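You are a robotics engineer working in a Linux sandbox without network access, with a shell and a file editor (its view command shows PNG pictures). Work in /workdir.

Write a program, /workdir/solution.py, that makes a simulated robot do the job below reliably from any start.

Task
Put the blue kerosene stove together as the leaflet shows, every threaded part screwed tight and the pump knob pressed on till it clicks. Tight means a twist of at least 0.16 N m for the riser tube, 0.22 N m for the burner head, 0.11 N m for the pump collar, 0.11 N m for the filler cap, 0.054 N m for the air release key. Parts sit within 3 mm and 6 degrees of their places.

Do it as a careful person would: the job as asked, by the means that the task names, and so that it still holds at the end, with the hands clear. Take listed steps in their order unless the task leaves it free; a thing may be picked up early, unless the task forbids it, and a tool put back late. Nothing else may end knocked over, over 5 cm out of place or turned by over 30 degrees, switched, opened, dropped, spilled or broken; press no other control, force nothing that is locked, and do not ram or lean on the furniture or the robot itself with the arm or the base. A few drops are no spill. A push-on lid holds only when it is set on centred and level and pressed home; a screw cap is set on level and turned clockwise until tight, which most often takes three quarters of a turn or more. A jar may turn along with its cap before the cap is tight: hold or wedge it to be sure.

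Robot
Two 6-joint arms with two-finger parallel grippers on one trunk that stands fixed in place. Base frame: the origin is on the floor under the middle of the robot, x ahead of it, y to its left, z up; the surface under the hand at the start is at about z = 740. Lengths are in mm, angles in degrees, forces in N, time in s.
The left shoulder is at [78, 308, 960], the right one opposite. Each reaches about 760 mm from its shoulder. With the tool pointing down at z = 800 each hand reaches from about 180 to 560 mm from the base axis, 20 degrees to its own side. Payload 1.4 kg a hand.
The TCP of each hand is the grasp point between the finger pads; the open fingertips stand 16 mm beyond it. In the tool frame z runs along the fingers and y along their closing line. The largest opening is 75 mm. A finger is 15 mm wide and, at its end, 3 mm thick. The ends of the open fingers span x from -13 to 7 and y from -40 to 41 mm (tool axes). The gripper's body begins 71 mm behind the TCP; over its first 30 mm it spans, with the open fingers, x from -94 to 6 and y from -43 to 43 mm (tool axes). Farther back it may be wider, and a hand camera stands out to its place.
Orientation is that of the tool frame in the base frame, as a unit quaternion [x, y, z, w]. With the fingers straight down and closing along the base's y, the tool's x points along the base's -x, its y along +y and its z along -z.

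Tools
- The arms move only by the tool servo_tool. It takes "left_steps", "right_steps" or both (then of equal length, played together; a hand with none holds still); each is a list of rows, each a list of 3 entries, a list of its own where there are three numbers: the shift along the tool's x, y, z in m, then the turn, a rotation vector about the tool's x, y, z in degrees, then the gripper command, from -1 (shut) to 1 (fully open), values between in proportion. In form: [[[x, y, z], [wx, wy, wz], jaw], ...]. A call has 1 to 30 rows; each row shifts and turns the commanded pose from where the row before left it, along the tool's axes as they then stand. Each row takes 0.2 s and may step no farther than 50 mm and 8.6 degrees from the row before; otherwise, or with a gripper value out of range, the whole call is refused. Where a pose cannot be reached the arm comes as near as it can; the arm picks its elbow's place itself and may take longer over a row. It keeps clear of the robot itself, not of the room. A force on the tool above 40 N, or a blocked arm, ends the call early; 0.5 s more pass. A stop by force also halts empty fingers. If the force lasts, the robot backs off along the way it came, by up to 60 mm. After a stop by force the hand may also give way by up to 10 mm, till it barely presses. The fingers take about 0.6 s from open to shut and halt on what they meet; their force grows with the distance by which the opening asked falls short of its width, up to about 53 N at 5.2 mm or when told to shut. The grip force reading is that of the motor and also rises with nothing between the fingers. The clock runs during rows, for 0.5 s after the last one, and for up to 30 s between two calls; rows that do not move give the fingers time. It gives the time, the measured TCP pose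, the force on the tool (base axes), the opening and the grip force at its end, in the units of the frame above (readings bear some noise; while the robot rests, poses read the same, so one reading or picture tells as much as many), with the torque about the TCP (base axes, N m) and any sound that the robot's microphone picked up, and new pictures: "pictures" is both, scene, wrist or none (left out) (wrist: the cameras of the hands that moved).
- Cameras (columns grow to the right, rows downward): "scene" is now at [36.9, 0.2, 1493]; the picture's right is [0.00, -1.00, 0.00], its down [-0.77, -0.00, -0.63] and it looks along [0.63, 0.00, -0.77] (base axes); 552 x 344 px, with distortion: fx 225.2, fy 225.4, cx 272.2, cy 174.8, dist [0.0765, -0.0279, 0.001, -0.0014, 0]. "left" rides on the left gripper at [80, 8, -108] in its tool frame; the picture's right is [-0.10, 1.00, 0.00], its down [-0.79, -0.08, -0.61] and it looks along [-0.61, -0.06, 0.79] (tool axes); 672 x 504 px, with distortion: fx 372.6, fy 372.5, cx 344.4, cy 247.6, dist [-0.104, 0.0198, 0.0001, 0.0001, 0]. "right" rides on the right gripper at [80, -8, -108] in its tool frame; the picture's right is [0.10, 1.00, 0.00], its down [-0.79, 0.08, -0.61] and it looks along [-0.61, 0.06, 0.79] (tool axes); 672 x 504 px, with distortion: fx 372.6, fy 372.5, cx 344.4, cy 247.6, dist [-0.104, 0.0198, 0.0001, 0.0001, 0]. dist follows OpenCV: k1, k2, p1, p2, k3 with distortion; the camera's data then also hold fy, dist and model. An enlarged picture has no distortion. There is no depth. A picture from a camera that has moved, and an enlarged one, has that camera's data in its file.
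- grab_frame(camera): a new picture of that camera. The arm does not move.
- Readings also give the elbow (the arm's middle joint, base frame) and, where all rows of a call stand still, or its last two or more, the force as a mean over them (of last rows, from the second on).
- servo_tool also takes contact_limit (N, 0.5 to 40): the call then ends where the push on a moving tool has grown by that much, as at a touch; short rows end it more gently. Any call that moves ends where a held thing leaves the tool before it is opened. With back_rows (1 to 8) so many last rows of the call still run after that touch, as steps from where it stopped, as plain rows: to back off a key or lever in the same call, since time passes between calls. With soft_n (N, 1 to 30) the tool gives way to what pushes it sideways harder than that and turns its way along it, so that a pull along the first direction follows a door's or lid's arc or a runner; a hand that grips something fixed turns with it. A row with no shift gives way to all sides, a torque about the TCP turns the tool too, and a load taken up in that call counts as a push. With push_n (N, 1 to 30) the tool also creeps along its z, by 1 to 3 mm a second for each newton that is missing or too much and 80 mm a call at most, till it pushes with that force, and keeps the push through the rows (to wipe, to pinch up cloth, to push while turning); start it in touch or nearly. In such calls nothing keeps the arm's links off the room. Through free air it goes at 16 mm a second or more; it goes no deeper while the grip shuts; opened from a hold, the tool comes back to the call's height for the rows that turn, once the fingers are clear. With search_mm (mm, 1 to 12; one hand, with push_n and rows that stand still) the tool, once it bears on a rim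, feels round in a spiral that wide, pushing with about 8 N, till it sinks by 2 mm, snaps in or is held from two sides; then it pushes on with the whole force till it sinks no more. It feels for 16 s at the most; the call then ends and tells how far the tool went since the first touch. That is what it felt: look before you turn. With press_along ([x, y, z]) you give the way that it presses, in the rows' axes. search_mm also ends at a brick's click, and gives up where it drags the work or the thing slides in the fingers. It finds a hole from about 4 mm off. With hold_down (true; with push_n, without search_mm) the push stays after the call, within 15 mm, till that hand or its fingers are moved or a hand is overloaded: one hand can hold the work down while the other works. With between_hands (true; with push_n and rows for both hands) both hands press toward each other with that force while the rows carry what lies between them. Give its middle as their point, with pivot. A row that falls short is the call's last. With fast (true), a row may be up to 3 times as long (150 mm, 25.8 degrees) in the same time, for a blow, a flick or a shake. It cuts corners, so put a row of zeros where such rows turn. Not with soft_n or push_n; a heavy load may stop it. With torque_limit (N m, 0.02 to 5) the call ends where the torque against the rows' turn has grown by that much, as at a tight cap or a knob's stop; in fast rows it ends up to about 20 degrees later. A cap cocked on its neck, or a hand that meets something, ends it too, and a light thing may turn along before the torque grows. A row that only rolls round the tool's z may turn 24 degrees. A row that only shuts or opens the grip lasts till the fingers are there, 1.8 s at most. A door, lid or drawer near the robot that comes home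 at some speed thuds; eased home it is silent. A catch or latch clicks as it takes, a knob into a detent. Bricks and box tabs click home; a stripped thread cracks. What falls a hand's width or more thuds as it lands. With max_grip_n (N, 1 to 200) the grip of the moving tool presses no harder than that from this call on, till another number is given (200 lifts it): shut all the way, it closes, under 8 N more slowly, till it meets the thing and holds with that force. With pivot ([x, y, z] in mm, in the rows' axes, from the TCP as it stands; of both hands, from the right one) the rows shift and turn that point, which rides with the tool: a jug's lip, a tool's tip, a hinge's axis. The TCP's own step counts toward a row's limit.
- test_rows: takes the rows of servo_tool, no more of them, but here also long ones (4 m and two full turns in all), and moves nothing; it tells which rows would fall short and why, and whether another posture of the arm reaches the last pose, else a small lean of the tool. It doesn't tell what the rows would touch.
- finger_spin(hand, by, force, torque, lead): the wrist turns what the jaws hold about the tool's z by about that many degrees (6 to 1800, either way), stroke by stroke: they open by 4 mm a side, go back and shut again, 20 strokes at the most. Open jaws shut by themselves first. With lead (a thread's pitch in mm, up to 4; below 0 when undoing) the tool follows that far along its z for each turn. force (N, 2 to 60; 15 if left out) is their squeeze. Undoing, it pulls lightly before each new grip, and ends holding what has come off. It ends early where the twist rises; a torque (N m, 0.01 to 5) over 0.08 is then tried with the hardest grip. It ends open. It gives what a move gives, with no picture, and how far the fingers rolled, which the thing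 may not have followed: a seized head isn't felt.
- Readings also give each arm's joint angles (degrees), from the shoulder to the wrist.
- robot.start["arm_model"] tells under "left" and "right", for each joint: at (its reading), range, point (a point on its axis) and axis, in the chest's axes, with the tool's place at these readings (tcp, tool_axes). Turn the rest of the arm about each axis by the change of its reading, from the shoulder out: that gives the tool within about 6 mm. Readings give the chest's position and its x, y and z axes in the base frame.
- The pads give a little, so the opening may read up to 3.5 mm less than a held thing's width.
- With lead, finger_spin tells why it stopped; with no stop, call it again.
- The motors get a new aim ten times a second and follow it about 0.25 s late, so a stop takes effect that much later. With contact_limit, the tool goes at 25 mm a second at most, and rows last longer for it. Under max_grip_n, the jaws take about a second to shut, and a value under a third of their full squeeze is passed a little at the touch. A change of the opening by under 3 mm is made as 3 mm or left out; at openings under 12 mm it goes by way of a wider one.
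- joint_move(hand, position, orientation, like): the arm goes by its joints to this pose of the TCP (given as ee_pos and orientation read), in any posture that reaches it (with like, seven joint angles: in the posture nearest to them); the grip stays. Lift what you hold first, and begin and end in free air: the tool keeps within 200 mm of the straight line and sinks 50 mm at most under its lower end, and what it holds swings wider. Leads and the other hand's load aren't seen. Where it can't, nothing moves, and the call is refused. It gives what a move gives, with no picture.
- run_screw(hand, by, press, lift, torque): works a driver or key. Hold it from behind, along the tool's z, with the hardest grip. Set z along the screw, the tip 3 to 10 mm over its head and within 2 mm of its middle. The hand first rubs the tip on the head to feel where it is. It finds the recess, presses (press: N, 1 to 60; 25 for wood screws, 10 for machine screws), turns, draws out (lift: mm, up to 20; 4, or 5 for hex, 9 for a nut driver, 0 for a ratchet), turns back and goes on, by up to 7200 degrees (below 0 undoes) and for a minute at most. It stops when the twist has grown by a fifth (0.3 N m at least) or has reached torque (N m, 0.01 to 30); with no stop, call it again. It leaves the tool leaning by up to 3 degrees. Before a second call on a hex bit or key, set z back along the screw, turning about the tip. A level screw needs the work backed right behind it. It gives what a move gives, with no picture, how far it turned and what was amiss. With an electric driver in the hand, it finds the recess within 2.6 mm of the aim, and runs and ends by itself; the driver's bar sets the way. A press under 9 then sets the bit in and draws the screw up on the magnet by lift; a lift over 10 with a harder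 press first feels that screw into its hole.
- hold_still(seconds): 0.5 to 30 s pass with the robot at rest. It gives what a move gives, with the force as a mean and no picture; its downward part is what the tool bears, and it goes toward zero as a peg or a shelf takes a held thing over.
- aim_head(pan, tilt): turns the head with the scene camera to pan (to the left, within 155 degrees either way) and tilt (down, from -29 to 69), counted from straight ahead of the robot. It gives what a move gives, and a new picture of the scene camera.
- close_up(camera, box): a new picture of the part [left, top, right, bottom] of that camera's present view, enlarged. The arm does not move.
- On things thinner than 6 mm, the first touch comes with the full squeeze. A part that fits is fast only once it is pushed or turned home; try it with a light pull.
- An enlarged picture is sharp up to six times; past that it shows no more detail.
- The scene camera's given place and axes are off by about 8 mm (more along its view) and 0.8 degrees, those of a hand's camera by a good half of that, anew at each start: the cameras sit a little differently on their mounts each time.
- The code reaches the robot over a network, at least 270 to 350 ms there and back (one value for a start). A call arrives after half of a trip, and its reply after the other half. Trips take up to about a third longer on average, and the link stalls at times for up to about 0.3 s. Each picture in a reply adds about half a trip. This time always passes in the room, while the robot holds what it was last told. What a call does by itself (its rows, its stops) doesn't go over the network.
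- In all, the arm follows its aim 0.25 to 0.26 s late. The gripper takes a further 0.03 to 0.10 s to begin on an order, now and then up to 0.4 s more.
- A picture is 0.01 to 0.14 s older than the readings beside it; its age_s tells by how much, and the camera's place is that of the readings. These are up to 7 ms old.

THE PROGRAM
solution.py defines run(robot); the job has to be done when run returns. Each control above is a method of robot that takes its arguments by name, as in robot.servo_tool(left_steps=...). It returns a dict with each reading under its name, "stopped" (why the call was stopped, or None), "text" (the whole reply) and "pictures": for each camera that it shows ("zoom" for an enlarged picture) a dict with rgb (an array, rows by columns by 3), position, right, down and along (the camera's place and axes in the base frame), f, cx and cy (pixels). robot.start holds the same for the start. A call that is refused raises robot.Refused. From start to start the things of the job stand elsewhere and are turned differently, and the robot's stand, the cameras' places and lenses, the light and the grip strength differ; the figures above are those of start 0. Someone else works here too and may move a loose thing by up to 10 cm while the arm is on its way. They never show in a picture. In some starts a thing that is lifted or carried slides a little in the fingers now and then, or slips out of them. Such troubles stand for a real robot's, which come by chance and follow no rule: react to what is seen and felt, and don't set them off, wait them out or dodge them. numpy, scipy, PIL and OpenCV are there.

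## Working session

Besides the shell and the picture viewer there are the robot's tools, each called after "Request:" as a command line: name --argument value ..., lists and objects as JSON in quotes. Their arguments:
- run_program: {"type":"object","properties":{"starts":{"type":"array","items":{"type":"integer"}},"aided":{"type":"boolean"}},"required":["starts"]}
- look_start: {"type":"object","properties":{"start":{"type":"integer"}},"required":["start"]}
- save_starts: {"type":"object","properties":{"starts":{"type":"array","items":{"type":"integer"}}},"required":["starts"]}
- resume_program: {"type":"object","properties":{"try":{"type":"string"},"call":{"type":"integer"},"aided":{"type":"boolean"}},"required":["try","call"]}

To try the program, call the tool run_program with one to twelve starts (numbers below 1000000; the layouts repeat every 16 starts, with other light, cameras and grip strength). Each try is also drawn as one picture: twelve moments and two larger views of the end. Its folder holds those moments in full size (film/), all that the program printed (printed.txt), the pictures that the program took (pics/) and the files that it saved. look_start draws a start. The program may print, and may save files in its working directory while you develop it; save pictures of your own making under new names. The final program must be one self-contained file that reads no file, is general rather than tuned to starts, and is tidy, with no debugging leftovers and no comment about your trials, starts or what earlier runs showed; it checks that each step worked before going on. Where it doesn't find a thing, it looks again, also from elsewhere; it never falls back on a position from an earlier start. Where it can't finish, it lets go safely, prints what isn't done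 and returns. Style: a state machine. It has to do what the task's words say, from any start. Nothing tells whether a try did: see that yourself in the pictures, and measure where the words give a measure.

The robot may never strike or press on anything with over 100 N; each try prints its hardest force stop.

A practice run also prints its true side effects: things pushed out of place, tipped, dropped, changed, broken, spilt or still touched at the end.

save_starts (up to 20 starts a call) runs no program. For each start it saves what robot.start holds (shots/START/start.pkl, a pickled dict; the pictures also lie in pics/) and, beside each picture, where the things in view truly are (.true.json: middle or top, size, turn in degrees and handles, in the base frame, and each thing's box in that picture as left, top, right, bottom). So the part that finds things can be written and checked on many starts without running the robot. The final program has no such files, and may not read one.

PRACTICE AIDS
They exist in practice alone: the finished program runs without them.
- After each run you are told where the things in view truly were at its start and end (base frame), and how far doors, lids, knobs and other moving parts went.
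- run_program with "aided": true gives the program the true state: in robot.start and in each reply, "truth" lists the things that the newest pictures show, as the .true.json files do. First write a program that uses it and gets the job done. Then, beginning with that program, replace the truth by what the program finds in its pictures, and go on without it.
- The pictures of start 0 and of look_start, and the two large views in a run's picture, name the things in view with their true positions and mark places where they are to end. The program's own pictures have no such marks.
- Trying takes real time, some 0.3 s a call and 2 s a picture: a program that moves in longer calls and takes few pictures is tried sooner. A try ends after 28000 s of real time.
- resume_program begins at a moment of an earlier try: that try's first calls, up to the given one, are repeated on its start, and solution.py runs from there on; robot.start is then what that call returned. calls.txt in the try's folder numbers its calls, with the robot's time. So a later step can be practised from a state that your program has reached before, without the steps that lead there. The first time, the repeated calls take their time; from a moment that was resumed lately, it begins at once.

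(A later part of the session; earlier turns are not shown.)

```bash
cd /workdir && cat src/e_arm.py src/l_job.py
```

```text
from d_chain import *

SIDES = {'left': 1, 'right': -1}
STIFFNESS = vec(80, 80, 80, 10, 10, 10) * 1000 * math.pi / 180
USUAL_FRICTION = vec(0.4, 1.5, 1.3, 1.1, 1.05, 0.8)
TRAILING = vec(0, 0, 0, 0.4, 0.4, 0.4)
SHOULDER_ONLY, WRIST_ONLY = vec(0, 1, 0, 0, 0, 0), vec(0, 0, 0, 1, 1, 0)


def read_pose(reply, side):
    return pose(reply[side + '_ee_pos'], Rotation.from_quat(reply[side + '_orientation']).as_matrix())


class Drive:
    """Moves the joints of one arm along given paths, leading each joint by the friction that it has shown."""

    def __init__(self, robot, side):
        self.robot, self.side, self.sign = robot, side, SIDES[side]
        model = robot.start['arm_model'][side]
        self.base = vec(*model['point'][0][:2], model['point'][1][2]) + robot.start['chest position']
        self.joints, self.sounds = None, ''
        self.play = np.zeros(6)
        self.read(robot.start)
        self.halt()
        self.sag, self.friction = vec(0, 0, -0.5, 0.3, 0, 0), USUAL_FRICTION.copy()
        self.jaw, self.adrift = 75.0, False

    def read(self, reply):
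        self.reply = reply
        self.sounds += reply.get('heard') or ''
        angles = np.array(reply[self.side + '_joint angles'])[[0, 1, 3, 4, 5, 6]] - vec(0, 0, 0, 0, 90, 0)
        angles *= vec(-self.sign, 1, 1, 1, self.sign, -self.sign)
        tool = tool_at(self.base, angles)
        shifts, axes = joint_twists(self.base, angles, tool[:3, 3])
        slopes = np.vstack([np.radians(shifts.T) * 0.5, axes.T * 0.8, np.eye(6)])
        gap = twist_between(tool, read_pose(reply, self.side)) * vec(0.5, 0.5, 0.5, 0.8, 0.8, 0.8)
        joints = angles + np.linalg.lstsq(slopes, np.r_[gap, np.zeros(6)], rcond=None)[0]
        if self.joints is not None:
            self.play = np.clip(self.play + (joints - self.joints) / 0.15, -1, 1)
        self.joints = joints
        self.width = reply[self.side + '_grip_width']

    def load_for(self, joints, force, point=0 * UP):
        """By how much the motors must lead for a point of the tool to give this force (N)."""
        return joint_twists(self.base, joints, apply(tool_at(self.base, joints), point))[0] @ force / STIFFNESS

    def force_for(self, shift):
        """The force that would move the free tool by shift."""
        shifts, _ = joint_twists(self.base, self.joints, tool_at(self.base, self.joints)[:3, 3])
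        return np.linalg.solve(np.radians(shifts.T / STIFFNESS) @ shifts, shift)

    def orders(self, path, start=None):
        """Motor orders that take the joints along path; each joint is led by its friction, the way it has to go."""
        at = before = self.joints if start is None else start
        orders = []
        for index, joints in enumerate(path):
            moving = abs(joints - at) > 0.04
            self.way = np.where(moving, np.sign(joints - at), self.way)
            pace = (joints - before) * TRAILING * (index < len(path) - 1)
            orders.append(joints + self.sag + self.way * self.friction + pace)
            at, before = np.where(moving, joints, at), joints
        return orders

    def rows(self, orders, jaw=None, counts=None, fast=False):
        rows = []
        self.jaw = self.jaw if jaw is None else jaw
        orders = np.clip(orders, LOWEST - 3.5, HIGHEST + 3.5)
        for order, count in zip(orders, self.row_counts(orders, fast) if counts is None else counts):
            for part in np.linspace(self.order, order, count + 1)[1:]:
                aim = tool_at(self.base, part)
                step = twist_between(np.eye(4), inverse(self.aim) @ aim)
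                rows.append([(step[:3] / 1000).tolist(), step[3:].tolist(), float(np.clip(self.jaw / 37.5 - 1, -1, 1))])
                self.aim = aim
            self.order = order
        return rows

    def row_counts(self, orders, fast=False):
        aims = [self.aim] + [tool_at(self.base, order) for order in orders]
        steps = [twist_between(*pair) / (3 if fast else 1) for pair in zip(aims, aims[1:])]
        return [int(max(norm(step[:3]) / 45, norm(step[3:]) / 8)) + 1 for step in steps]

    def send(self, rows, **options):
        return play_rows({self: rows}, **options)

    def jump(self, joints):
        """Go to joints by the robot's own planning, which also sets the commanded pose anew."""
        tool = tool_at(self.base, joints)
        self.read(self.robot.joint_move(hand=self.side, position=tool[:3, 3].tolist(),
                                        orientation=Rotation.from_matrix(tool[:3, :3]).as_quat().tolist(),
                                        like=list(self.reply[self.side + '_joint angles'])))
        self.order, self.aim, self.way, self.adrift = joints, tool, np.zeros(6), False

    def anchor(self):
        """Get the commanded pose in hand again, after the robot has changed it by itself."""
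        try:
            self.jump(np.clip(self.joints + self.sag, LOWEST - 3.5, HIGHEST + 3.5))
        except self.robot.Refused as refusal:
            DEV.say('anchor refused', str(refusal)[:150])  # dev
            self.adrift = True

    def halt(self):
        self.order, self.aim, self.way = self.joints, tool_at(self.base, self.joints), np.zeros(6)

    def follow(self, path, jaw=None, fast=False):
        """Go along a path through free air, and learn from where the joints come to rest."""
        start = self.joints
        before = ([start] + path)[-2]
        easing = [0.25 * before + 0.75 * path[-1]] if abs(path[-1] - before).max() > 1.5 else []
        orders = self.orders(path[:-1] + easing + path[-1:])
        if self.send(self.rows(orders + orders[-1:] * (3 if fast else 1), jaw, fast=fast), fast=fast):
            miss = np.clip(path[-1] - self.joints, -1.5, 1.5) * (abs(self.joints - start) > 0.5)
            self.sag += 0.4 * miss
            self.friction = np.clip(self.friction + 0.3 * miss * self.way, 0.4 * USUAL_FRICTION, 1.6 * USUAL_FRICTION)

    def press(self, path, force):
        """Go along a path on which the tool may meet something, and end pressing down with force."""
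        orders = self.orders(path + path[-1:])
        shares = ramp(np.arange(len(orders)), len(orders) - 3, len(orders) - 1)
        load = self.load_for(path[-1], -force * UP)
        self.send(self.rows([order + share * load for order, share in zip(orders, shares)]))

    def bear(self, path, force, point):
        """Go along a path while a point of the tool bears on something with force."""
        orders = [order + self.load_for(joints, force, point) for order, joints in zip(self.orders(path), path)]
        self.send(self.rows(orders))

    def point_wrist(self, joints):
        """Move the shoulder, then bring the wrist up to its angles from below; the other joints rest."""
        rest = self.joints + self.sag
        move = (joints - self.joints) * SHOULDER_ONLY
        ahead, lead = (joints - self.joints) * WRIST_ONLY, self.friction * WRIST_ONLY
        lifted = rest + move + np.sign(move) * self.friction
        back = np.minimum(ahead, 0) - 0.5 * WRIST_ONLY - lead
        orders = [lifted + self.way * lead] * bool(move.any())
        orders += [lifted + wrist for wrist in (back, back, ahead + lead - 0.3 * WRIST_ONLY, ahead + lead, ahead + lead)]
        self.send(self.rows(orders + [rest + move + ahead + 0.4 * lead]))
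        self.sag += 0.8 * np.clip(joints - self.joints, -0.6, 0.6) * WRIST_ONLY
        self.way = 0.4 * WRIST_ONLY

    def land(self, joints, force, point):
        """Lower the shoulder alone to its angle, and on till a point of the tool bears on something with force."""
        start = self.order + (self.joints + self.sag + 0.8 * self.friction - self.order) * SHOULDER_ONLY
        end = self.order + (joints + self.sag + self.friction - self.order) * SHOULDER_ONLY
        load = self.load_for(joints, -force * UP, point)
        self.send(self.rows([start, (start + end) / 2, end, end + 0.4 * load]))
        self.way[1] = 1
        for _ in range(4):
            before = self.joints[1]
            self.send(self.rows([self.order + 0.6 * load * SHOULDER_ONLY] * 2))
            DEV.say('  land', (self.joints[1] - before) / (0.6 * load[1]), (self.joints - joints)[1])  # dev
            if self.joints[1] - before < 0.25 * load[1] and self.joints[1] > joints[1] - 0.35:
                break

    def urge(self, rest, forces, point):
        """From the motor orders rest, push a point of the tool sideways with each of the forces in turn."""
        loads = [self.load_for(self.joints, force, point) for force in forces]
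        self.send(self.rows([rest + load + np.tanh(load / 0.3) * self.friction * WRIST_ONLY for load in loads]))

    def creep(self, joints):
        """Make up for the little by which the joints have missed."""
        miss, lead = joints - self.joints, self.order - self.joints - self.sag
        onward = np.sign(miss) * lead > 0.6 * self.friction
        order = np.where(onward, self.order + miss, joints + self.sag + 0.9 * np.sign(miss) * self.friction)
        order = np.where(abs(miss) > 0.1, order, self.order)
        self.way = np.where(abs(miss) > 0.1, np.sign(miss), self.way)
        self.send(self.rows([order, order]))


def play_rows(rows_of, **options):
    """Play the rows of one arm or of both together; False if a stop has ended them."""
    robot, count = next(iter(rows_of)).robot, max(len(rows) for rows in rows_of.values())
    for first in range(0, count, 30):
        reply = robot.servo_tool(**{arm.side + '_steps': rows[first:first + 30] for arm, rows in rows_of.items()},
                                 **options)
        cut_short = reply['stopped'] or next((key for key in reply if 'out of reach' in key), None)
        for arm in rows_of:
            arm.read(reply)
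            if cut_short:
                arm.halt()
            if cut_short or arm.adrift and first + 30 >= count:
                arm.anchor()
        if cut_short:
            return False
    return True
from k_fitting import *


# ---------------------------------------------------------------------------
# The job, as a state machine: each state does one step and returns the next state
# ---------------------------------------------------------------------------

SEATS = [Seat(RISER, pose(29.6 * UP), 9, 10, 2.5, turns=1440, squeeze=22),
         Seat(CUP, pose(75.2 * UP), 11.7, 10, 3.2),
         Seat(HEAD, pose(78 * UP), 9, 10, 3.2, turns=1455, squeeze=15),
         Seat(INNER_CAP, pose(111.5 * UP), 12.3, 6, 4.5),
         Seat(OUTER_CAP, pose(111.5 * UP), 6.8, 6, 4.5, peg=True, clear=18),
         *(Seat(LEG, SOCKETS[index] @ pose(-33.8 * UP), 33.8, 10, 4.5, peg=True, drop=22, push=1.2) for index in (2, 0, 1)),
         Seat(RING, pose(153.4 * UP), 10.5, 0, 0),
         Seat(FILLER_CAP, pose(NECK - 12 * UP), 12, 5, 5, turns=1080, squeeze=23),
         Seat(KEY, pose(NECK + 4.8 * UP), 7.2, 7, 2.5, turns=1080, squeeze=14),
         Seat(PLUNGER, pose(BARREL - 62 * UP), 63.5, 8, 4.5, peg=True, drop=25, landing=2, push=1.2),
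         Seat(COLLAR, pose(BARREL - 11 * UP), 11, 6, 3, turns=1080, squeeze=23, clear=49),
         Seat(KNOB, pose(BARREL + 29 * UP), 9, 10, 2.5)]
LOOKOUTS = [vec(x, y, TABLE) for y in (-460, -260, -60, 60, 260, 460) for x in (330, 580)]
CHECK_SIDES = ((-70, 0, 5), (70, 0, 5), (20, 20, 5), (-20, -20, 5))
MOST_STATES, MOST_SETBACKS, MOST_MOVES, MOST_HAULS = 400, 8, 12, 4


class Job:
    """Stage is the state to come back to after a setback or a side task."""

    def __init__(self, robot):
        self.robot, self.bench = robot, Bench(robot)
        self.left, self.right = self.hands = [Hand(robot, side, self.bench) for side in SIDES]
        self.seats = list(SEATS)
        self.stage = self.survey
        self.haul = self.grasp = self.fitting = None
        self.setbacks = self.hauls = 0
        self.drawbacks, self.moves = {}, Counter()
        self.tried, self.laid_out, self.fitted = [], [], []

    def run(self):
        state = self.stage
        for _ in range(MOST_STATES):
            DEV.say('STATE', state.__name__)  # dev
            try:
                state = state()
            except (Trouble, self.robot.Refused, np.linalg.LinAlgError) as trouble:
                print(f'Setback: {trouble}')
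                DEV.say('SETBACK', repr(trouble)[:200])  # dev
                self.setbacks += 1
                state = self.recover if self.setbacks <= MOST_SETBACKS else None
            if state is None:
                return

    # Helpers

    @property
    def seat(self):
        return self.seats[0]

    def begin(self, stage):
        self.stage, self.setbacks = stage, 0
        return stage

    def parts_for(self, seat):
        return [part for part in self.bench.parts if part.kind.upright is seat.kind and part.known and part not in self.fitted]

    def fitter_of(self, part):
        return self.left if part.kind.upright in (RING, LEG) else self.right

    def use(self, hand):
        """Get the other hand out of this one's way."""
        for other in self.hands:
            if other is not hand:
                other.park()
        return hand

    def look_round(self, hand, views):
        """Look at the tank from several places; returns how often it showed."""
        point, count = self.bench.tank.middle, 0
        for view in views:
            if self.use(hand).visit(point, *view):
                view = hand.look()
                count += bool(self.bench.sight_tank([view]))
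                if self.hauls:
                    self.bench.refresh(view)
        return count

    def scan(self, points):
        """Look at these places on the table with the hands' cameras, for as long as parts are missing."""
        for point in points:
            hand = nearest_first(self.hands, point)[0]
            if self.bench.missing and self.use(hand).visit(point, 330):
                self.bench.discover([hand.look()], self.bench.missing)

    def pick(self, grasp):
        """Take a part, after a setback a little higher or lower; False if it has moved and the plan is void."""
        self.grasp, self.fitting = grasp, None
        self.use(grasp.hand)
        if not sight_before_grasp(grasp):
            return False
        take(grasp, pose((0, 3, 0, -3)[self.setbacks % 4] * (not grasp.thing.kind.angle) * UP))
        return True

    def relay(self, part, taker, keep_off=NO_POSTS):
        """Take a step toward having a loose part upright and within the taker's easy reach; False if there is none."""
        self.moves[part] += 1
        if self.moves[part] > MOST_MOVES:
            return False
        plan = turning_plan(self.hands, part, keep_off) or relay_plan(self.hands, part, taker, keep_off)
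        if plan and self.pick(plan[0]):
            put_down(*plan)
        return bool(plan)

    def look_closely(self, hand, part):
        """A view of a loose part from close by, or None if the hand cannot get there."""
        roll = (0, 50, -50)[self.setbacks % 3]
        if any(self.use(hand).visit(part.middle, max(distance, 3 * part.kind.reach), roll) for distance in (190, 260, 330)):
            view = hand.look()
            self.bench.tell_apart(view, part)
            if part not in self.bench.refresh(view, part):
                part.lose()
                raise Trouble(f'the {part.kind.name} is not where it seemed to be')
            return view

    def draw_in(self, part):
        """Rake in a part that is too far off to be gripped; False if it is not, or if that cannot be done."""
        hand = nearest_first(self.hands, part.place)[0]
        if norm((part.place - hand.base)[:2]) < 470 or grasps(hand, part):
            return False
        view = self.look_closely(hand, part)
        if view:
            self.bench.sight(part, [view])
        stroke = rake_plan(hand, part)
        if stroke:
            rake(hand, stroke)
            part.lose()
        return bool(stroke)

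    def bring_near(self, part):
        """Take a step toward having a loose part handy; False if there is none."""
        taker = self.fitter_of(part)
        if part.carrier or self.moves[part] > MOST_MOVES or is_handy(taker, part):
            return False
        return self.relay(part, taker) or self.draw_in(part)

    def pick_one(self, parts, slacks):
        """Take one of the parts in a grasp fit for the next seat; returns the next state, or None if there is no such grasp."""
        for part in parts:
            grasp = grasp_for_seat(self.hands, part, self.seat, slacks)
            if grasp:
                return self.insert if self.pick(grasp) else self.fetch

    def make_handy(self, parts):
        """Stand one of the parts up or bring it near; returns the next state, or None if neither can be done."""
        part = next((part for part in parts if not part.carrier), parts[0])
        plan = raising_plan(self.hands, part, self.seat)
        if plan and self.pick(plan[0]):
            stand_up(*plan)
            return self.insert
        if plan or self.bring_near(part):
            return self.resume

    def rate_places(self):
        hardest = next(seat for seat in SEATS if seat.kind is LEG)
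        self.drawbacks = {place: drawback(place, self.left, hardest) + 100 * self.tried.count(place) for place in WORK_PLACES}
        DEV.say('drawbacks', list(self.drawbacks.values()))  # dev

    def can_work_at(self, seat):
        """Whether the tank stands so that a hand can reach this seat with its part."""
        if seat.kind in LONG_KINDS:
            return any(grasp_for_seat(self.hands, part, seat, [0]) for part in self.parts_for(seat))
        part = Thing(seat.kind, np.eye(4))
        ways = (Grasp(self.fitter_of(part), part, *seat.kind.holds[0], pitch) for pitch in seat.pitches)
        return any(seatings(grasp.hand, part, seat, grasp.grip, grasp.width) for grasp in ways)

    def in_place(self, frame):
        """Whether a part sits well; the ring, which nothing centres, is held to a closer measure while tries are left."""
        miss, kind = frame[:3, 3] - self.seat.local[:3, 3], self.seat.kind
        play = 2.4 if kind is RING and self.setbacks < 5 else 3
        return norm(miss[:2]) < play and miss[2] < (4.5 if kind is LEG else 3) and lean_of(frame) < 6

    # States that get things ready

    def survey(self):
        """Find the things on the table with the head's camera."""
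        for hand in self.hands:
            hand.jump(hand.parking)
        for aim in HEAD_AIMS:
            if not self.bench.rack or self.bench.missing:
                self.bench.survey(aim, self.bench.load_of(None))
        if not self.bench.rack:
            raise Trouble('the tank or the rack is not in sight')
        return self.begin(self.calibrate)

    def calibrate(self):
        """Learn where each hand's fingers and camera truly are."""
        before = self.bench.tank.frame
        for hand in self.hands:
            for across in (300, 380, 220):
                self.use(hand).travel(pose((330, hand.sign * across, 985), tool_axes(0)), 50)
                if hand.find_fingers(hand.look()):
                    break
            if not self.look_round(hand, ((330, 0), (300, -hand.sign * 50))):
                raise Trouble(f'the tank does not show to the {hand.side} hand')
        self.bench.realign(before)
        if self.use(self.left).visit(apply(self.bench.rack.frame, 40 * UP), 330):
            sight_rack(self.bench, self.left.look())
        self.rate_places()
        return self.begin(self.clear_way)

    def clear_way(self):
        """Plan the tank's way to where both hands can work on it, and take away what stands there."""
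        plan = haul_plan(self.bench, *self.hands, self.drawbacks)
        if not plan:
            self.look_round(self.left, ((300, 40), (300, -40)))
            raise Trouble('there is no way to bring the tank within reach')
        self.haul, in_way = plan
        DEV.say('haul', self.haul.place, self.haul.bow, [part.kind.name for part in in_way])  # dev
        for part in sorted(in_way, key=lambda part: norm(part.place - self.right.base)):
            if any(self.relay(part, taker, self.haul.swept) for taker in (self.fitter_of(part), self.left)):
                return self.resume
        return self.move_tank

    def move_tank(self):
        grip_tank(self.bench, self.haul)
        self.hauls += 1
        drag_tank(self.bench, self.haul)
        release_tank(*self.hands)
        for hand in self.hands[::-1]:
            self.look_round(hand, ((270, -80), (250, 0, 0, 10), (270, 80)))
        DEV.say('tank', self.bench.tank.place, yaw_of(self.bench.tank.frame), DEV.truth('tank'), [self.can_work_at(seat) for seat in self.seats])  # dev
        if all(map(self.can_work_at, self.seats)) or self.hauls >= MOST_HAULS:
            return self.begin(self.lay_out)
        if norm((self.bench.tank.place - self.haul.at(1)[:3, 3])[:2]) < 10:
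            self.tried.append(self.haul.place)
        self.rate_places()
        return self.clear_way

    def lay_out(self):
        """While the stove is low, bring near the parts that no hand could take straight to their seats."""
        for seat in self.seats:
            for part in self.parts_for(seat):
                if part.carrier is None and part.kind is not RING and part not in self.laid_out:
                    if not grasp_for_seat(self.hands, part, seat) and self.bring_near(part):
                        return self.resume
                    self.laid_out.append(part)
        return self.begin(self.fetch)

    # States that fit one part

    def fetch(self):
        """Pick up the next part, or first get it to where and how it can be picked up; at need with a stretched arm."""
        if not self.seats:
            return None
        DEV.say('=====', self.seat.kind.name)  # dev
        parts = self.parts_for(self.seat)
        if not parts:
            return self.search
        state = self.pick_one(parts, (4, 1)) or self.make_handy(parts) or self.pick_one(parts, (-2,))
        if not state:
            raise Trouble(f'the {self.seat.kind.name} is out of reach')
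        return state

    def insert(self):
        self.fitting = Fitting(self.grasp, self.seat)
        self.fitting.insert()
        self.stage = self.check
        return self.screw if self.seat.threaded else self.release

    def screw(self):
        self.fitting.screw()
        return self.release

    def release(self):
        self.stage = self.check
        self.fitting.release()
        return self.check

    def check(self):
        """See that the part sits in its place, a large one from three sides.

        The plunger's bright rod does not show well; it was felt into the barrel.
        """
        hand, part = self.fitting.hand, self.fitting.part
        if part.kind is PLUNGER:
            return self.tick_off
        views = stove_views(hand, part)
        seen = None if part.kind.large else seen_on_stove(self.bench, part, views)
        if seen is None or not self.in_place(seen):
            visits = (side for side in CHECK_SIDES if any(hand.visit(part.middle, way, *side) for way in (240, 280, 330)))
            views += [view for _ in islice(visits, 2) for view in stove_views(hand, part)]
            found = seen_on_stove(self.bench, part, views)
            seen = seen if found is None else found
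        if seen is None:
            part.lose()
            self.stage = self.fetch
            raise Trouble(f'the {part.kind.name} is not on the stove')
        if self.in_place(seen) and self.fitting.secure:
            return self.tick_off
        part.local = seen
        return self.take_again

    def tick_off(self):
        self.fitted.append(self.fitting.part)
        self.seats.pop(0)
        return self.begin(self.fetch)

    def take_again(self):
        """Grip a part that is on the stove but not home, to screw it on or to set it in anew."""
        hand, part, seat = self.fitting.hand, self.fitting.part, self.seat
        self.setbacks += 1
        self.grasp = grasp_for_seat([hand], part, seat, (4, 1, -2))
        if not self.grasp or self.setbacks > MOST_SETBACKS:
            raise Trouble(f'the {part.kind.name} does not sit well')
        miss = part.local[:3, 3] - seat.local[:3, 3]
        engaged = seat.threaded and miss[2] < seat.entry - 2.5 and norm(miss[:2]) < 3.5
        hand.travel(self.grasp.before(self.grasp.back), self.grasp.jaw)
        view = hand.look()
        if part.kind is RING:
            yaw = yaw_of(aligned(view, part, self.bench.bodies([part]))) - yaw_of(part.frame)
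            part.local = part.local @ flat_pose((0, 0, 0), wrap(yaw, RING.period))
        error = hand.locate_tank([view]) @ inverse(self.bench.tank.frame)
        frame = error @ part.frame
        self.stage = self.check
        take(self.grasp, error, lift=not engaged)
        if not engaged:
            self.stage = self.fetch
            return self.insert
        self.fitting = Fitting(self.grasp, seat, frame, self.fitting.turned)
        return self.screw

    # States that deal with setbacks

    def recover(self):
        """Get the hands into a known state: a large part is tried again as it is held, a small one is taken anew."""
        for hand in self.hands:
            if hand.held and self.fitting:
                firm = has_hold(hand, self.grasp.width)
                if firm and self.seat.kind.large:
                    return self.insert
                if not firm and self.fitting.over_seat:
                    return self.release
            self.empty(hand)
        return self.resume

    def empty(self, hand):
        """Put down what the hand still holds. A part that slips out just above its hole in the rack drops back in."""
        part, grasp, rack = hand.held, self.grasp, self.bench.rack
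        if part and hand.width > 2:
            set_aside(grasp)
        elif part and grasp.carrier is rack and norm((part.frame - rack.frame @ grasp.origin)[:2, 3]) < 12:
            part.local, part.carrier, part.fallen = grasp.origin, rack, True
        elif part:
            part.lose()
        if hand.jaw == 0:
            hand.let_go(hand.width + 22)
            withdraw(hand)
        hand.send(hand.rows([hand.order]), max_grip_n=200)

    def resume(self):
        """Take up the stage again, once it is known where and how each part lies that has fallen."""
        fallen = [part for part in self.bench.load_of(None) if part.fallen]
        if not fallen:
            return self.stage
        return self.examine if all(part.known for part in fallen) else self.search

    def search(self):
        """Look for missing parts: where they were last, then with the head's camera, then all over with the hands'.

        After several setbacks all loose parts are told apart anew, as one may have been taken for another.
        """
        bench, missing = self.bench, self.bench.missing
        self.scan([part.place for part in missing if part.fallen])
        for aim in HEAD_AIMS[:3]:
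            if bench.missing:
                for hand in self.hands:
                    hand.park()
                bench.survey(aim, bench.load_of(None) if self.setbacks > 3 else bench.missing)
        self.scan(LOOKOUTS)
        if bench.missing == missing:
            self.setbacks += 2
            for part in missing:
                part.fallen = True
            raise Trouble('nowhere in sight: ' + ', '.join(part.kind.name for part in missing))
        return self.resume

    def examine(self):
        """Look closely at a part that has fallen, to see how it rests."""
        part = next(part for part in self.bench.loose if part.fallen)
        hand = nearest_first(self.hands, part.place)[0]
        if self.look_closely(hand, part):
            self.bench.recognise(hand.look(part.middle, np.clip(70 / part.kind.reach, 1, 2.5)), part)
        part.fallen = False
        return self.resume

    def finish(self):
        """Leave the hands empty and clear of the work, and tell what is not done."""
        for hand in self.hands:
            try:
                self.empty(hand)
                hand.park()
            except (Trouble, self.robot.Refused) as trouble:
                print(f'The {hand.side} hand could not be parked: {trouble}')
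        if self.seats:
            print('Not done: ' + ', '.join(seat.kind.name for seat in self.seats))
        else:
            print('The stove is put together.')


def run(robot):
    robot = DEV.begin(robot)  # dev
    job = Job(robot)
    DEV.hook('job', job)  # dev
    job.run()
    job.finish()
```

```bash
cd /workdir && cat tw.py; grep -n -E "stroke|twist|STATE|state|Trouble|trouble" runs/029_start542/dev.txt | cut -c1-170 | sed -n 1,200p
```

```text
import re,glob,sys
import numpy as np
def nums(s): return [float(x) for x in re.findall(r'-?\d*\.?\d+',s)]
rows=[]
for f in sorted(glob.glob(f'runs/{sys.argv[1]}/dev.txt')):
    st=f.split('start')[1][:3]; seq=[]; tw=[]; yaw=None; tot=0; name=''
    for l in open(f):
        m=re.match(r'(\d+)s c\d+ p\d+ +(.*)',l)
        if not m: continue
        s=m[2]
        if s.startswith('====='):
            nm=' '.join(s.split()[1:-1])
            if nm!=name: name=nm; yaw=None; tot=0
        if s.startswith(('upright','wobbled')) and '(T' in s: yaw=nums(s)[-2]; tot=0
        if s.startswith(('stroke','twist')) and '(T' in s:
            y=nums(s)[-2]; d=(yaw-y+60)%360-60 if yaw is not None else 0; tot+=d; yaw=y
            if s[0]=='s': tw.append(nums(s)[2]); seq.append('s')
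            else: seq.append('%.2f/%d'%(nums(s)[0],d))
        if s.startswith('REPLY') and seq: seq.append('STOP')
        if s.startswith('STATE release') and seq:
            if 'key' not in name: rows.append((name[:6],st,'true %4d'%tot,'free %.2f..%.2f'%(min(tw or [0]),max(tw[:-1] or [0])),'last %.2f'%(tw or [0])[-1],' '.join(seq).replace('s ','s').replace('0.','.')))
            seq=[]; tw=[]
for r in sorted(rows): print(*r)
1:0s c0 p3 STATE survey
3:4s c8 p9 STATE calibrate
12:46s c24 p16 STATE clear_way
21:73s c35 p17 STATE resume
22:73s c35 p17 STATE clear_way
31:96s c46 p18 STATE resume
32:96s c46 p18 STATE clear_way
41:122s c58 p19 STATE resume
42:122s c58 p19 STATE clear_way
44:122s c58 p19 STATE move_tank
72:198s c94 p27 STATE lay_out
80:234s c107 p28 STATE resume
81:234s c107 p28 STATE lay_out
89:253s c115 p29 SETBACK Trouble('the filler cap has slipped in the fingers')
90:253s c115 p29 STATE recover
91:259s c119 p29 STATE resume
92:259s c119 p29 STATE search
94:261s c121 p30 STATE resume
95:261s c121 p30 STATE examine
98:265s c124 p32 STATE resume
99:265s c124 p32 STATE lay_out
108:291s c134 p33 STATE resume
109:291s c134 p33 STATE lay_out
110:291s c134 p33 STATE fetch
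117:311s c142 p34 STATE insert
134:339s c156 p36 STATE screw
135:341s c157 p36  stroke 75 h 5.2 tw 0.42 lag [0. 0. 0.] [-.44 -2.1 6.1] .14 24.8 (T [.27 .37] 35.0 92.0 -29.0 0)
136:350s c159 p36  stroke 255 h 5.0 tw 0.39 lag [0. 0. 0.] [-2.8 .75 5.9] .51 24.8 (T [.24 .56] 34.0 91.0 151.0 0)
137:358s c161 p36  stroke 435 h 4.5 tw 0.36 lag [ 1.5  0.  -0.6] [-2.4 .33 4.6] .47 24.8 (T [.24 .56] 34.0 91.0 -30.0 0)
138:367s c163 p36  stroke 615 h 4.0 tw 0.36 lag [ 2.7  0.  -0.6] [-2.0 .28 3.5] .40 24.8 (T [-.76 .62] 33.0 90.0 150.0 0)
139:376s c165 p36  stroke 795 h 3.5 tw 0.37 lag [ 3.7  0.  -0.3] [-.82 -.14 3.0] .29 24.8 (T [-.76 .62] 32.0 89.0 -30.0 0)
140:384s c167 p36  stroke 975 h 3.0 tw 0.40 lag [ 4.  0. -0.] [-1.5 -.19 4.0] .41 24.8 (T [-.76 .62] 32.0 89.0 150.0 0)
141:392s c169 p36  stroke 1155 h 2.5 tw 0.43 lag [ 4.5  0.  -0.6] [-2.1 -.14 1.4] .62 24.8 (T [-.81 -.38] 31.0 88.0 -30.0 0)
142:401s c171 p36  stroke 1335 h 2.0 tw 0.46 lag [5.  0.  0.1] [-1.8 -.38 1.8] .40 24.8 (T [-.81 -.38] 30.0 87.0 151.0 0)
143:409s c173 p36  stroke 1430 h 1.7 tw 0.62 lag [5.  0.  0.2] [-4.2 -2.7 -.20] .57 24.8 (T [-.81 -.38] 30.0 87.0 57.0 0)
144:414s c175 p36  twist 0.77 at 1434 [-2.4 -6.6 .42] .92 24.8 (T [-.81 -.38] 30.0 87.0 52.0 0)
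145:415s c176 p36  twist 0.77 at 1439 [-2.5 -6.2 .91] .64 24.8 (T [-.81 -.38] 30.0 87.0 48.0 0)
146:416s c177 p36  twist 0.92 at 1442 [-2.8 -6.3 .84] .58 24.8 (T [-.81 -.38] 30.0 87.0 44.0 0)
147:416s c177 p36 STATE release
148:421s c180 p36 STATE check
151:421s c182 p38 STATE tick_off
152:421s c182 p38 STATE fetch
159:438s c190 p39 STATE insert
183:466s c205 p41 STATE release
184:471s c208 p41 STATE check
187:471s c210 p43 STATE tick_off
188:471s c210 p43 STATE fetch
195:486s c216 p44 STATE insert
213:515s c231 p46 STATE screw
214:517s c232 p46  stroke 90 h 3.9 tw 0.37 lag [0. 0. 0.] [-.41 -.55 5.5] .68 49.6 (T [.13 -1.4] 83.0 129.0 -67.0 0)
215:527s c234 p46  stroke 301 h 3.7 tw 0.35 lag [0. 0. 0.] [-2.2 2.2 7.0] .82 49.2 (T [.13 -1.4] 82.0 128.0 84.0 0)
216:537s c236 p46  stroke 512 h 3.1 tw 0.35 lag [ 1.9  0.  -2. ] [-.44 .60 5.5] .78 49.2 (T [.13 -1.4] 81.0 127.0 -125.0 0)
217:546s c238 p46  stroke 723 h 2.5 tw 0.35 lag [ 2.5  0.  -3.4] [-.90 .86 3.3] .68 48.8 (T [.13 -1.4] 81.0 127.0 28.0 0)
218:556s c240 p46  stroke 934 h 1.9 tw 0.42 lag [ 3.5  0.  -3.9] [.71 -.60 2.7] .72 48.1 (T [.18 -.44] 80.0 126.0 -179.0 0)
219:565s c242 p46  stroke 1145 h 1.3 tw 0.40 lag [ 3.2  0.  -4.3] [.36 -.14 .56] .87 48.1 (T [.13 -1.4] 79.0 125.0 -29.0 0)
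220:575s c244 p46  stroke 1356 h 0.8 tw 0.32 lag [ 3.3  0.  -3.9] [1.1 -.69 2.5] 1.2 48.1 (T [.13 -1.4] 78.0 124.0 120.0 0)
221:583s c246 p46  stroke 1445 h 0.4 tw 0.39 lag [ 2.9  0.  -4.9] [-1.5 -.84 -1.1] .94 48.5 (T [.18 -.44] 78.0 124.0 33.0 0)
222:589s c248 p46  twist 0.48 at 1451 [-2.0 -2.6 -.01] .58 48.1 (T [.18 -.44] 78.0 124.0 27.0 0)
223:590s c249 p46  twist 0.50 at 1456 [-2.2 -2.5 .13] .33 48.1 (T [.18 -.44] 78.0 124.0 22.0 0)
224:591s c250 p46  twist 0.65 at 1461 [-2.2 -2.4 .09] .30 48.1 (T [.18 -.44] 78.0 124.0 17.0 0)
225:592s c251 p46  twist 0.76 at 1465 [-2.2 -2.3 .12] .28 48.1 (T [.18 -.44] 78.0 124.0 12.0 0)
226:594s c252 p46  twist 0.81 at 1469 [-2.4 -2.0 .11] .27 48.1 (T [.18 -.44] 78.0 124.0 9.0 0)
227:594s c252 p46 STATE release
228:599s c255 p46 STATE check
231:599s c257 p48 STATE tick_off
232:599s c257 p48 STATE fetch
239:615s c264 p49 STATE insert
275:670s c295 p51 STATE release
276:675s c298 p51 STATE check
279:675s c300 p53 STATE tick_off
280:675s c300 p53 STATE fetch
287:691s c307 p54 STATE insert
304:716s c321 p56 STATE release
305:721s c324 p56 STATE check
308:721s c326 p58 STATE tick_off
309:721s c326 p58 STATE fetch
315:740s c333 p59 STATE insert
383:861s c395 p63 STATE release
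384:866s c398 p63 STATE check
388:870s c403 p67 STATE tick_off
389:870s c403 p67 STATE fetch
395:882s c409 p68 STATE insert
449:979s c458 p70 STATE release
450:984s c461 p70 STATE check
455:993s c469 p76 STATE tick_off
456:993s c469 p76 STATE fetch
462:1007s c475 p77 STATE insert
480:1031s c489 p79 STATE release
481:1036s c492 p79 STATE check
486:1045s c500 p85 STATE tick_off
487:1045s c500 p85 STATE fetch
495:1059s c506 p86 STATE insert
512:1087s c521 p90 STATE release
513:1092s c524 p90 STATE check
520:1103s c532 p96 STATE tick_off
521:1103s c532 p96 STATE fetch
529:1127s c543 p97 STATE insert
547:1154s c558 p99 STATE screw
548:1157s c559 p99  stroke 90 h 1.0 tw 0.61 lag [0. 0. 0.] [1.0 -3.0 2.4] .57 32.2 (T [164.8 -31.1] 109.0 133.0 -106.0 0)
549:1163s c561 p99  twist 0.54 at 96 [-.28 -3.2 .51] .17 31.1 (T [164.8 -31.1] 109.0 133.0 -111.0 0)
550:1164s c562 p99  twist 0.49 at 102 [-.10 -3.0 .66] .23 31.1 (T [164.8 -31.1] 109.0 133.0 -117.0 0)
551:1166s c563 p99  twist 0.54 at 108 [-.14 -3.4 .66] .11 31.1 (T [164.8 -31.1] 109.0 133.0 -123.0 0)
552:1167s c564 p99  twist 0.48 at 115 [-.29 -3.0 .64] .16 31.1 (T [164.8 -31.1] 109.0 133.0 -129.0 0)
553:1168s c565 p99  twist 0.57 at 120 [-.19 -3.4 .62] .08 31.1 (T [164.8 -31.1] 109.0 133.0 -135.0 0)
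554:1168s c565 p99 STATE release
555:1173s c568 p99 STATE check
558:1173s c570 p101 STATE tick_off
559:1173s c570 p101 STATE fetch
567:1192s c579 p102 SETBACK Trouble('the fingers have missed the air release key')
568:1192s c579 p102 STATE recover
569:1198s c583 p102 STATE resume
570:1198s c583 p102 STATE examine
573:1200s c586 p104 STATE resume
574:1200s c586 p104 STATE fetch
582:1215s c593 p105 STATE insert
602:1245s c610 p107 STATE screw
603:1247s c611 p107  stroke 62 h 5.8 tw 0.50 lag [0. 0. 0.] [1.1 -.71 7.3] 1.1 4.4 (T [164.9 -30.1] 130.0 152.0 -124.0 0)
604:1249s c612 p107  stroke 75 h 5.6 tw 0.51 lag [0. 0. 0.] [1.1 -.44 7.2] .85 4.4 (T [164.9 -30.1] 130.0 152.0 -137.0 0)
605:1258s c614 p107  stroke 137 h 5.6 tw 0.57 lag [0. 0. 0.] [-.63 -4.4 3.1] .96 4.4 (T [164.9 -30.1] 130.0 152.0 162.0 0)
606:1260s c615 p107  stroke 199 h 5.4 tw 0.50 lag [0. 0. 0.] [-1.2 -1.4 3.8] .41 4.4 (T [164.9 -30.1] 129.0 152.0 99.0 0)
607:1262s c616 p107  stroke 255 h 5.3 tw 0.53 lag [0. 0. 0.] [-.17 .24 3.8] .60 4.4 (T [164.9 -30.1] 129.0 151.0 43.0 0)
608:1271s c618 p107  stroke 317 h 5.1 tw 0.54 lag [0. 0. 0.] [-.55 -3.9 3.2] 1.1 4.4 (T [164.9 -30.1] 129.0 151.0 -19.0 0)
609:1273s c619 p107  stroke 379 h 4.9 tw 0.49 lag [0. 0. 0.] [-.21 -1.3 3.7] .74 4.4 (T [164.9 -30.1] 129.0 151.0 -81.0 0)
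610:1275s c620 p107  stroke 435 h 4.8 tw 0.58 lag [0. 0. 0.] [-.01 .21 3.7] .44 4.4 (T [164.9 -30.1] 129.0 151.0 -137.0 0)
611:1284s c622 p107  stroke 497 h 4.6 tw 0.59 lag [0. 0. 0.] [-.49 -4.0 2.0] 1.1 4.4 (T [164.9 -30.1] 129.0 151.0 162.0 0)
612:1286s c623 p107  stroke 559 h 4.4 tw 0.52 lag [0. 0. 0.] [-.51 -1.2 2.9] .46 4.4 (T [164.9 -30.1] 128.0 151.0 99.0 0)
613:1288s c624 p107  stroke 615 h 4.3 tw 0.53 lag [0. 0. 0.] [-.21 -.04 2.8] .16 4.4 (T [164.9 -30.1] 128.0 150.0 43.0 0)
614:1297s c626 p107  stroke 677 h 4.1 tw 0.58 lag [0. 0. 0.] [-.62 -4.2 .98] 1.1 4.4 (T [164.9 -30.1] 128.0 150.0 -18.0 0)
615:1299s c627 p107  stroke 739 h 3.9 tw 0.51 lag [0. 0. 0.] [-.88 -1.6 1.6] .78 4.4 (T [164.9 -30.1] 128.0 150.0 -81.0 0)
616:1301s c628 p107  stroke 795 h 3.8 tw 0.50 lag [0. 0. 0.] [-.23 .22 1.6] .61 4.4 (T [164.9 -30.1] 128.0 150.0 -137.0 0)
617:1311s c630 p107  stroke 857 h 3.6 tw 0.58 lag [0. 0. 0.] [-.52 -4.3 1.9] 1.1 4.4 (T [164.9 -30.1] 128.0 150.0 162.0 0)
618:1313s c631 p107  stroke 919 h 3.4 tw 0.54 lag [0. 0. 0.] [-.74 -1.3 2.8] .46 4.4 (T [164.9 -30.1] 127.0 150.0 100.0 0)
619:1315s c632 p107  stroke 975 h 3.3 tw 0.48 lag [0. 0. 0.] [-.28 .28 2.6] .53 4.4 (T [164.9 -30.1] 127.0 149.0 43.0 0)
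620:1324s c634 p107  stroke 1037 h 3.1 tw 0.58 lag [0. 0. 0.] [-.56 -3.5 .46] 1.0 4.4 (T [164.9 -30.1] 127.0 149.0 -18.0 0)
621:1326s c635 p107  stroke 1099 h 2.9 tw 0.54 lag [0. 0. 0.] [-.46 -1.5 1.2] .31 4.4 (T [164.9 -30.1] 127.0 149.0 -81.0 0)
622:1328s c636 p107  stroke 1155 h 2.8 tw 0.54 lag [0. 0. 0.] [-.01 -.35 1.3] .49 4.4 (T [164.9 -30.1] 127.0 149.0 -137.0 0)
623:1337s c638 p107  stroke 1217 h 2.6 tw 0.61 lag [0. 0. 0.] [-.51 -4.3 .31] 1.0 4.4 (T [164.9 -30.1] 127.0 149.0 162.0 0)
624:1339s c639 p107  stroke 1279 h 2.4 tw 0.51 lag [0. 0. 0.] [-1.3 -1.7 .87] .39 4.4 (T [164.9 -30.1] 126.0 149.0 99.0 0)
625:1341s c640 p107  stroke 1335 h 2.3 tw 0.55 lag [0. 0. 0.] [-.42 .50 1.1] .60 4.4 (T [164.9 -30.1] 126.0 148.0 43.0 0)
626:1350s c642 p107  stroke 1397 h 2.3 tw 0.60 lag [0. 0. 0.] [-1.2 -5.1 .40] .96 4.4 (T [164.9 -30.1] 126.0 148.0 -18.0 0)
627:1352s c643 p107  stroke 1459 h 2.3 tw 0.49 lag [0. 0. 0.] [-1.5 -1.5 1.1] .80 4.4 (T [164.9 -30.1] 126.0 148.0 -80.0 0)
628:1354s c644 p107  stroke 1515 h 2.3 tw 0.60 lag [0. 0. 0.] [-.74 .92 1.4] .48 4.4 (T [164.9 -30.1] 126.0 148.0 -136.0 0)
629:1363s c646 p107  stroke 1577 h 2.3 tw 0.60 lag [0. 0. 0.] [-.87 -4.4 .54] 1.1 4.4 (T [164.9 -30.1] 126.0 148.0 162.0 0)
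630:1365s c647 p107  stroke 1639 h 2.3 tw 0.53 lag [0. 0. 0.] [-1.0 -1.5 1.4] .43 4.4 (T [164.9 -30.1] 125.0 148.0 99.0 0)
631:1367s c648 p107  stroke 1695 h 2.3 tw 0.57 lag [0. 0. 0.] [-.55 .30 1.5] .61 4.4 (T [164.9 -30.1] 125.0 147.0 43.0 0)
632:1376s c650 p107  stroke 1757 h 2.3 tw 0.57 lag [0. 0. 0.] [-.89 -5.0 .48] .86 4.4 (T [164.9 -30.1] 125.0 147.0 -18.0 0)
633:1378s c651 p107  stroke 1819 h 2.3 tw 0.54 lag [0. 0. 0.] [-1.5 -1.7 1.4] .34 4.4 (T [164.9 -30.1] 125.0 147.0 -80.0 0)
634:1380s c652 p107  stroke 1875 h 2.3 tw 0.45 lag [0. 0. 0.] [-.72 .46 1.4] .31 4.4 (T [164.9 -30.1] 125.0 147.0 -137.0 0)
635:1390s c654 p107  stroke 1937 h 2.3 tw 0.58 lag [0. 0. 0.] [-.89 -4.4 2.2] 1.1 4.4 (T [164.9 -30.1] 125.0 147.0 162.0 0)
636:1392s c655 p107  stroke 1999 h 2.3 tw 0.58 lag [0. 0. 0.] [-.92 -1.5 2.9] .65 4.4 (T [164.9 -30.1] 124.0 147.0 100.0 0)
637:1394s c656 p107  stroke 2055 h 2.3 tw 0.89 lag [0. 0. 0.] [-.51 .52 3.3] .86 6.3 (T [164.9 -30.1] 124.0 146.0 54.0 0)
638:1394s c656 p107 STATE release
639:1399s c659 p107 STATE check
642:1399s c661 p109 STATE tick_off
643:1399s c661 p109 STATE fetch
649:1418s c669 p110 STATE insert
685:1481s c701 p112 STATE release
686:1486s c704 p112 STATE check
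687:1486s c704 p112 STATE tick_off
688:1486s c704 p112 STATE fetch
695:1504s c712 p113 STATE insert
760:1590s c759 p117 STATE screw
761:1593s c760 p117  stroke 90 h 1.3 tw 0.63 lag [0. 0. 0.] [.08 -1.1 2.4] .23 30.3 (T [164.0 29.0] 114.0 129.0 -29.0 0)
762:1600s c762 p117  twist 0.80 at 96 [-.15 -4.5 -.99] .57 30.3 (T [164.0 29.0] 114.0 129.0 -35.0 0)
763:1600s c762 p117 STATE release
764:1605s c765 p117 STATE check
767:1605s c767 p119 STATE tick_off
768:1605s c767 p119 STATE fetch
777:1629s c779 p120 SETBACK Trouble('the pump knob has slipped in the fingers')
778:1629s c779 p120 STATE recover
779:1634s c783 p120 STATE resume
780:1634s c783 p120 STATE search
782:1637s c785 p121 STATE resume
783:1637s c785 p121 STATE examine
786:1641s c788 p123 STATE resume
787:1641s c788 p123 STATE fetch
796:1665s c800 p124 STATE resume
797:1665s c800 p124 STATE examine
800:1668s c803 p126 STATE resume
801:1668s c803 p126 STATE fetch
810:1690s c813 p127 STATE resume
811:1690s c813 p127 STATE fetch
818:1701s c819 p128 STATE insert
841:1736s c838 p130 STATE release
842:1741s c841 p130 STATE check
845:1741s c843 p132 STATE tick_off
846:1741s c843 p132 STATE fetch
```

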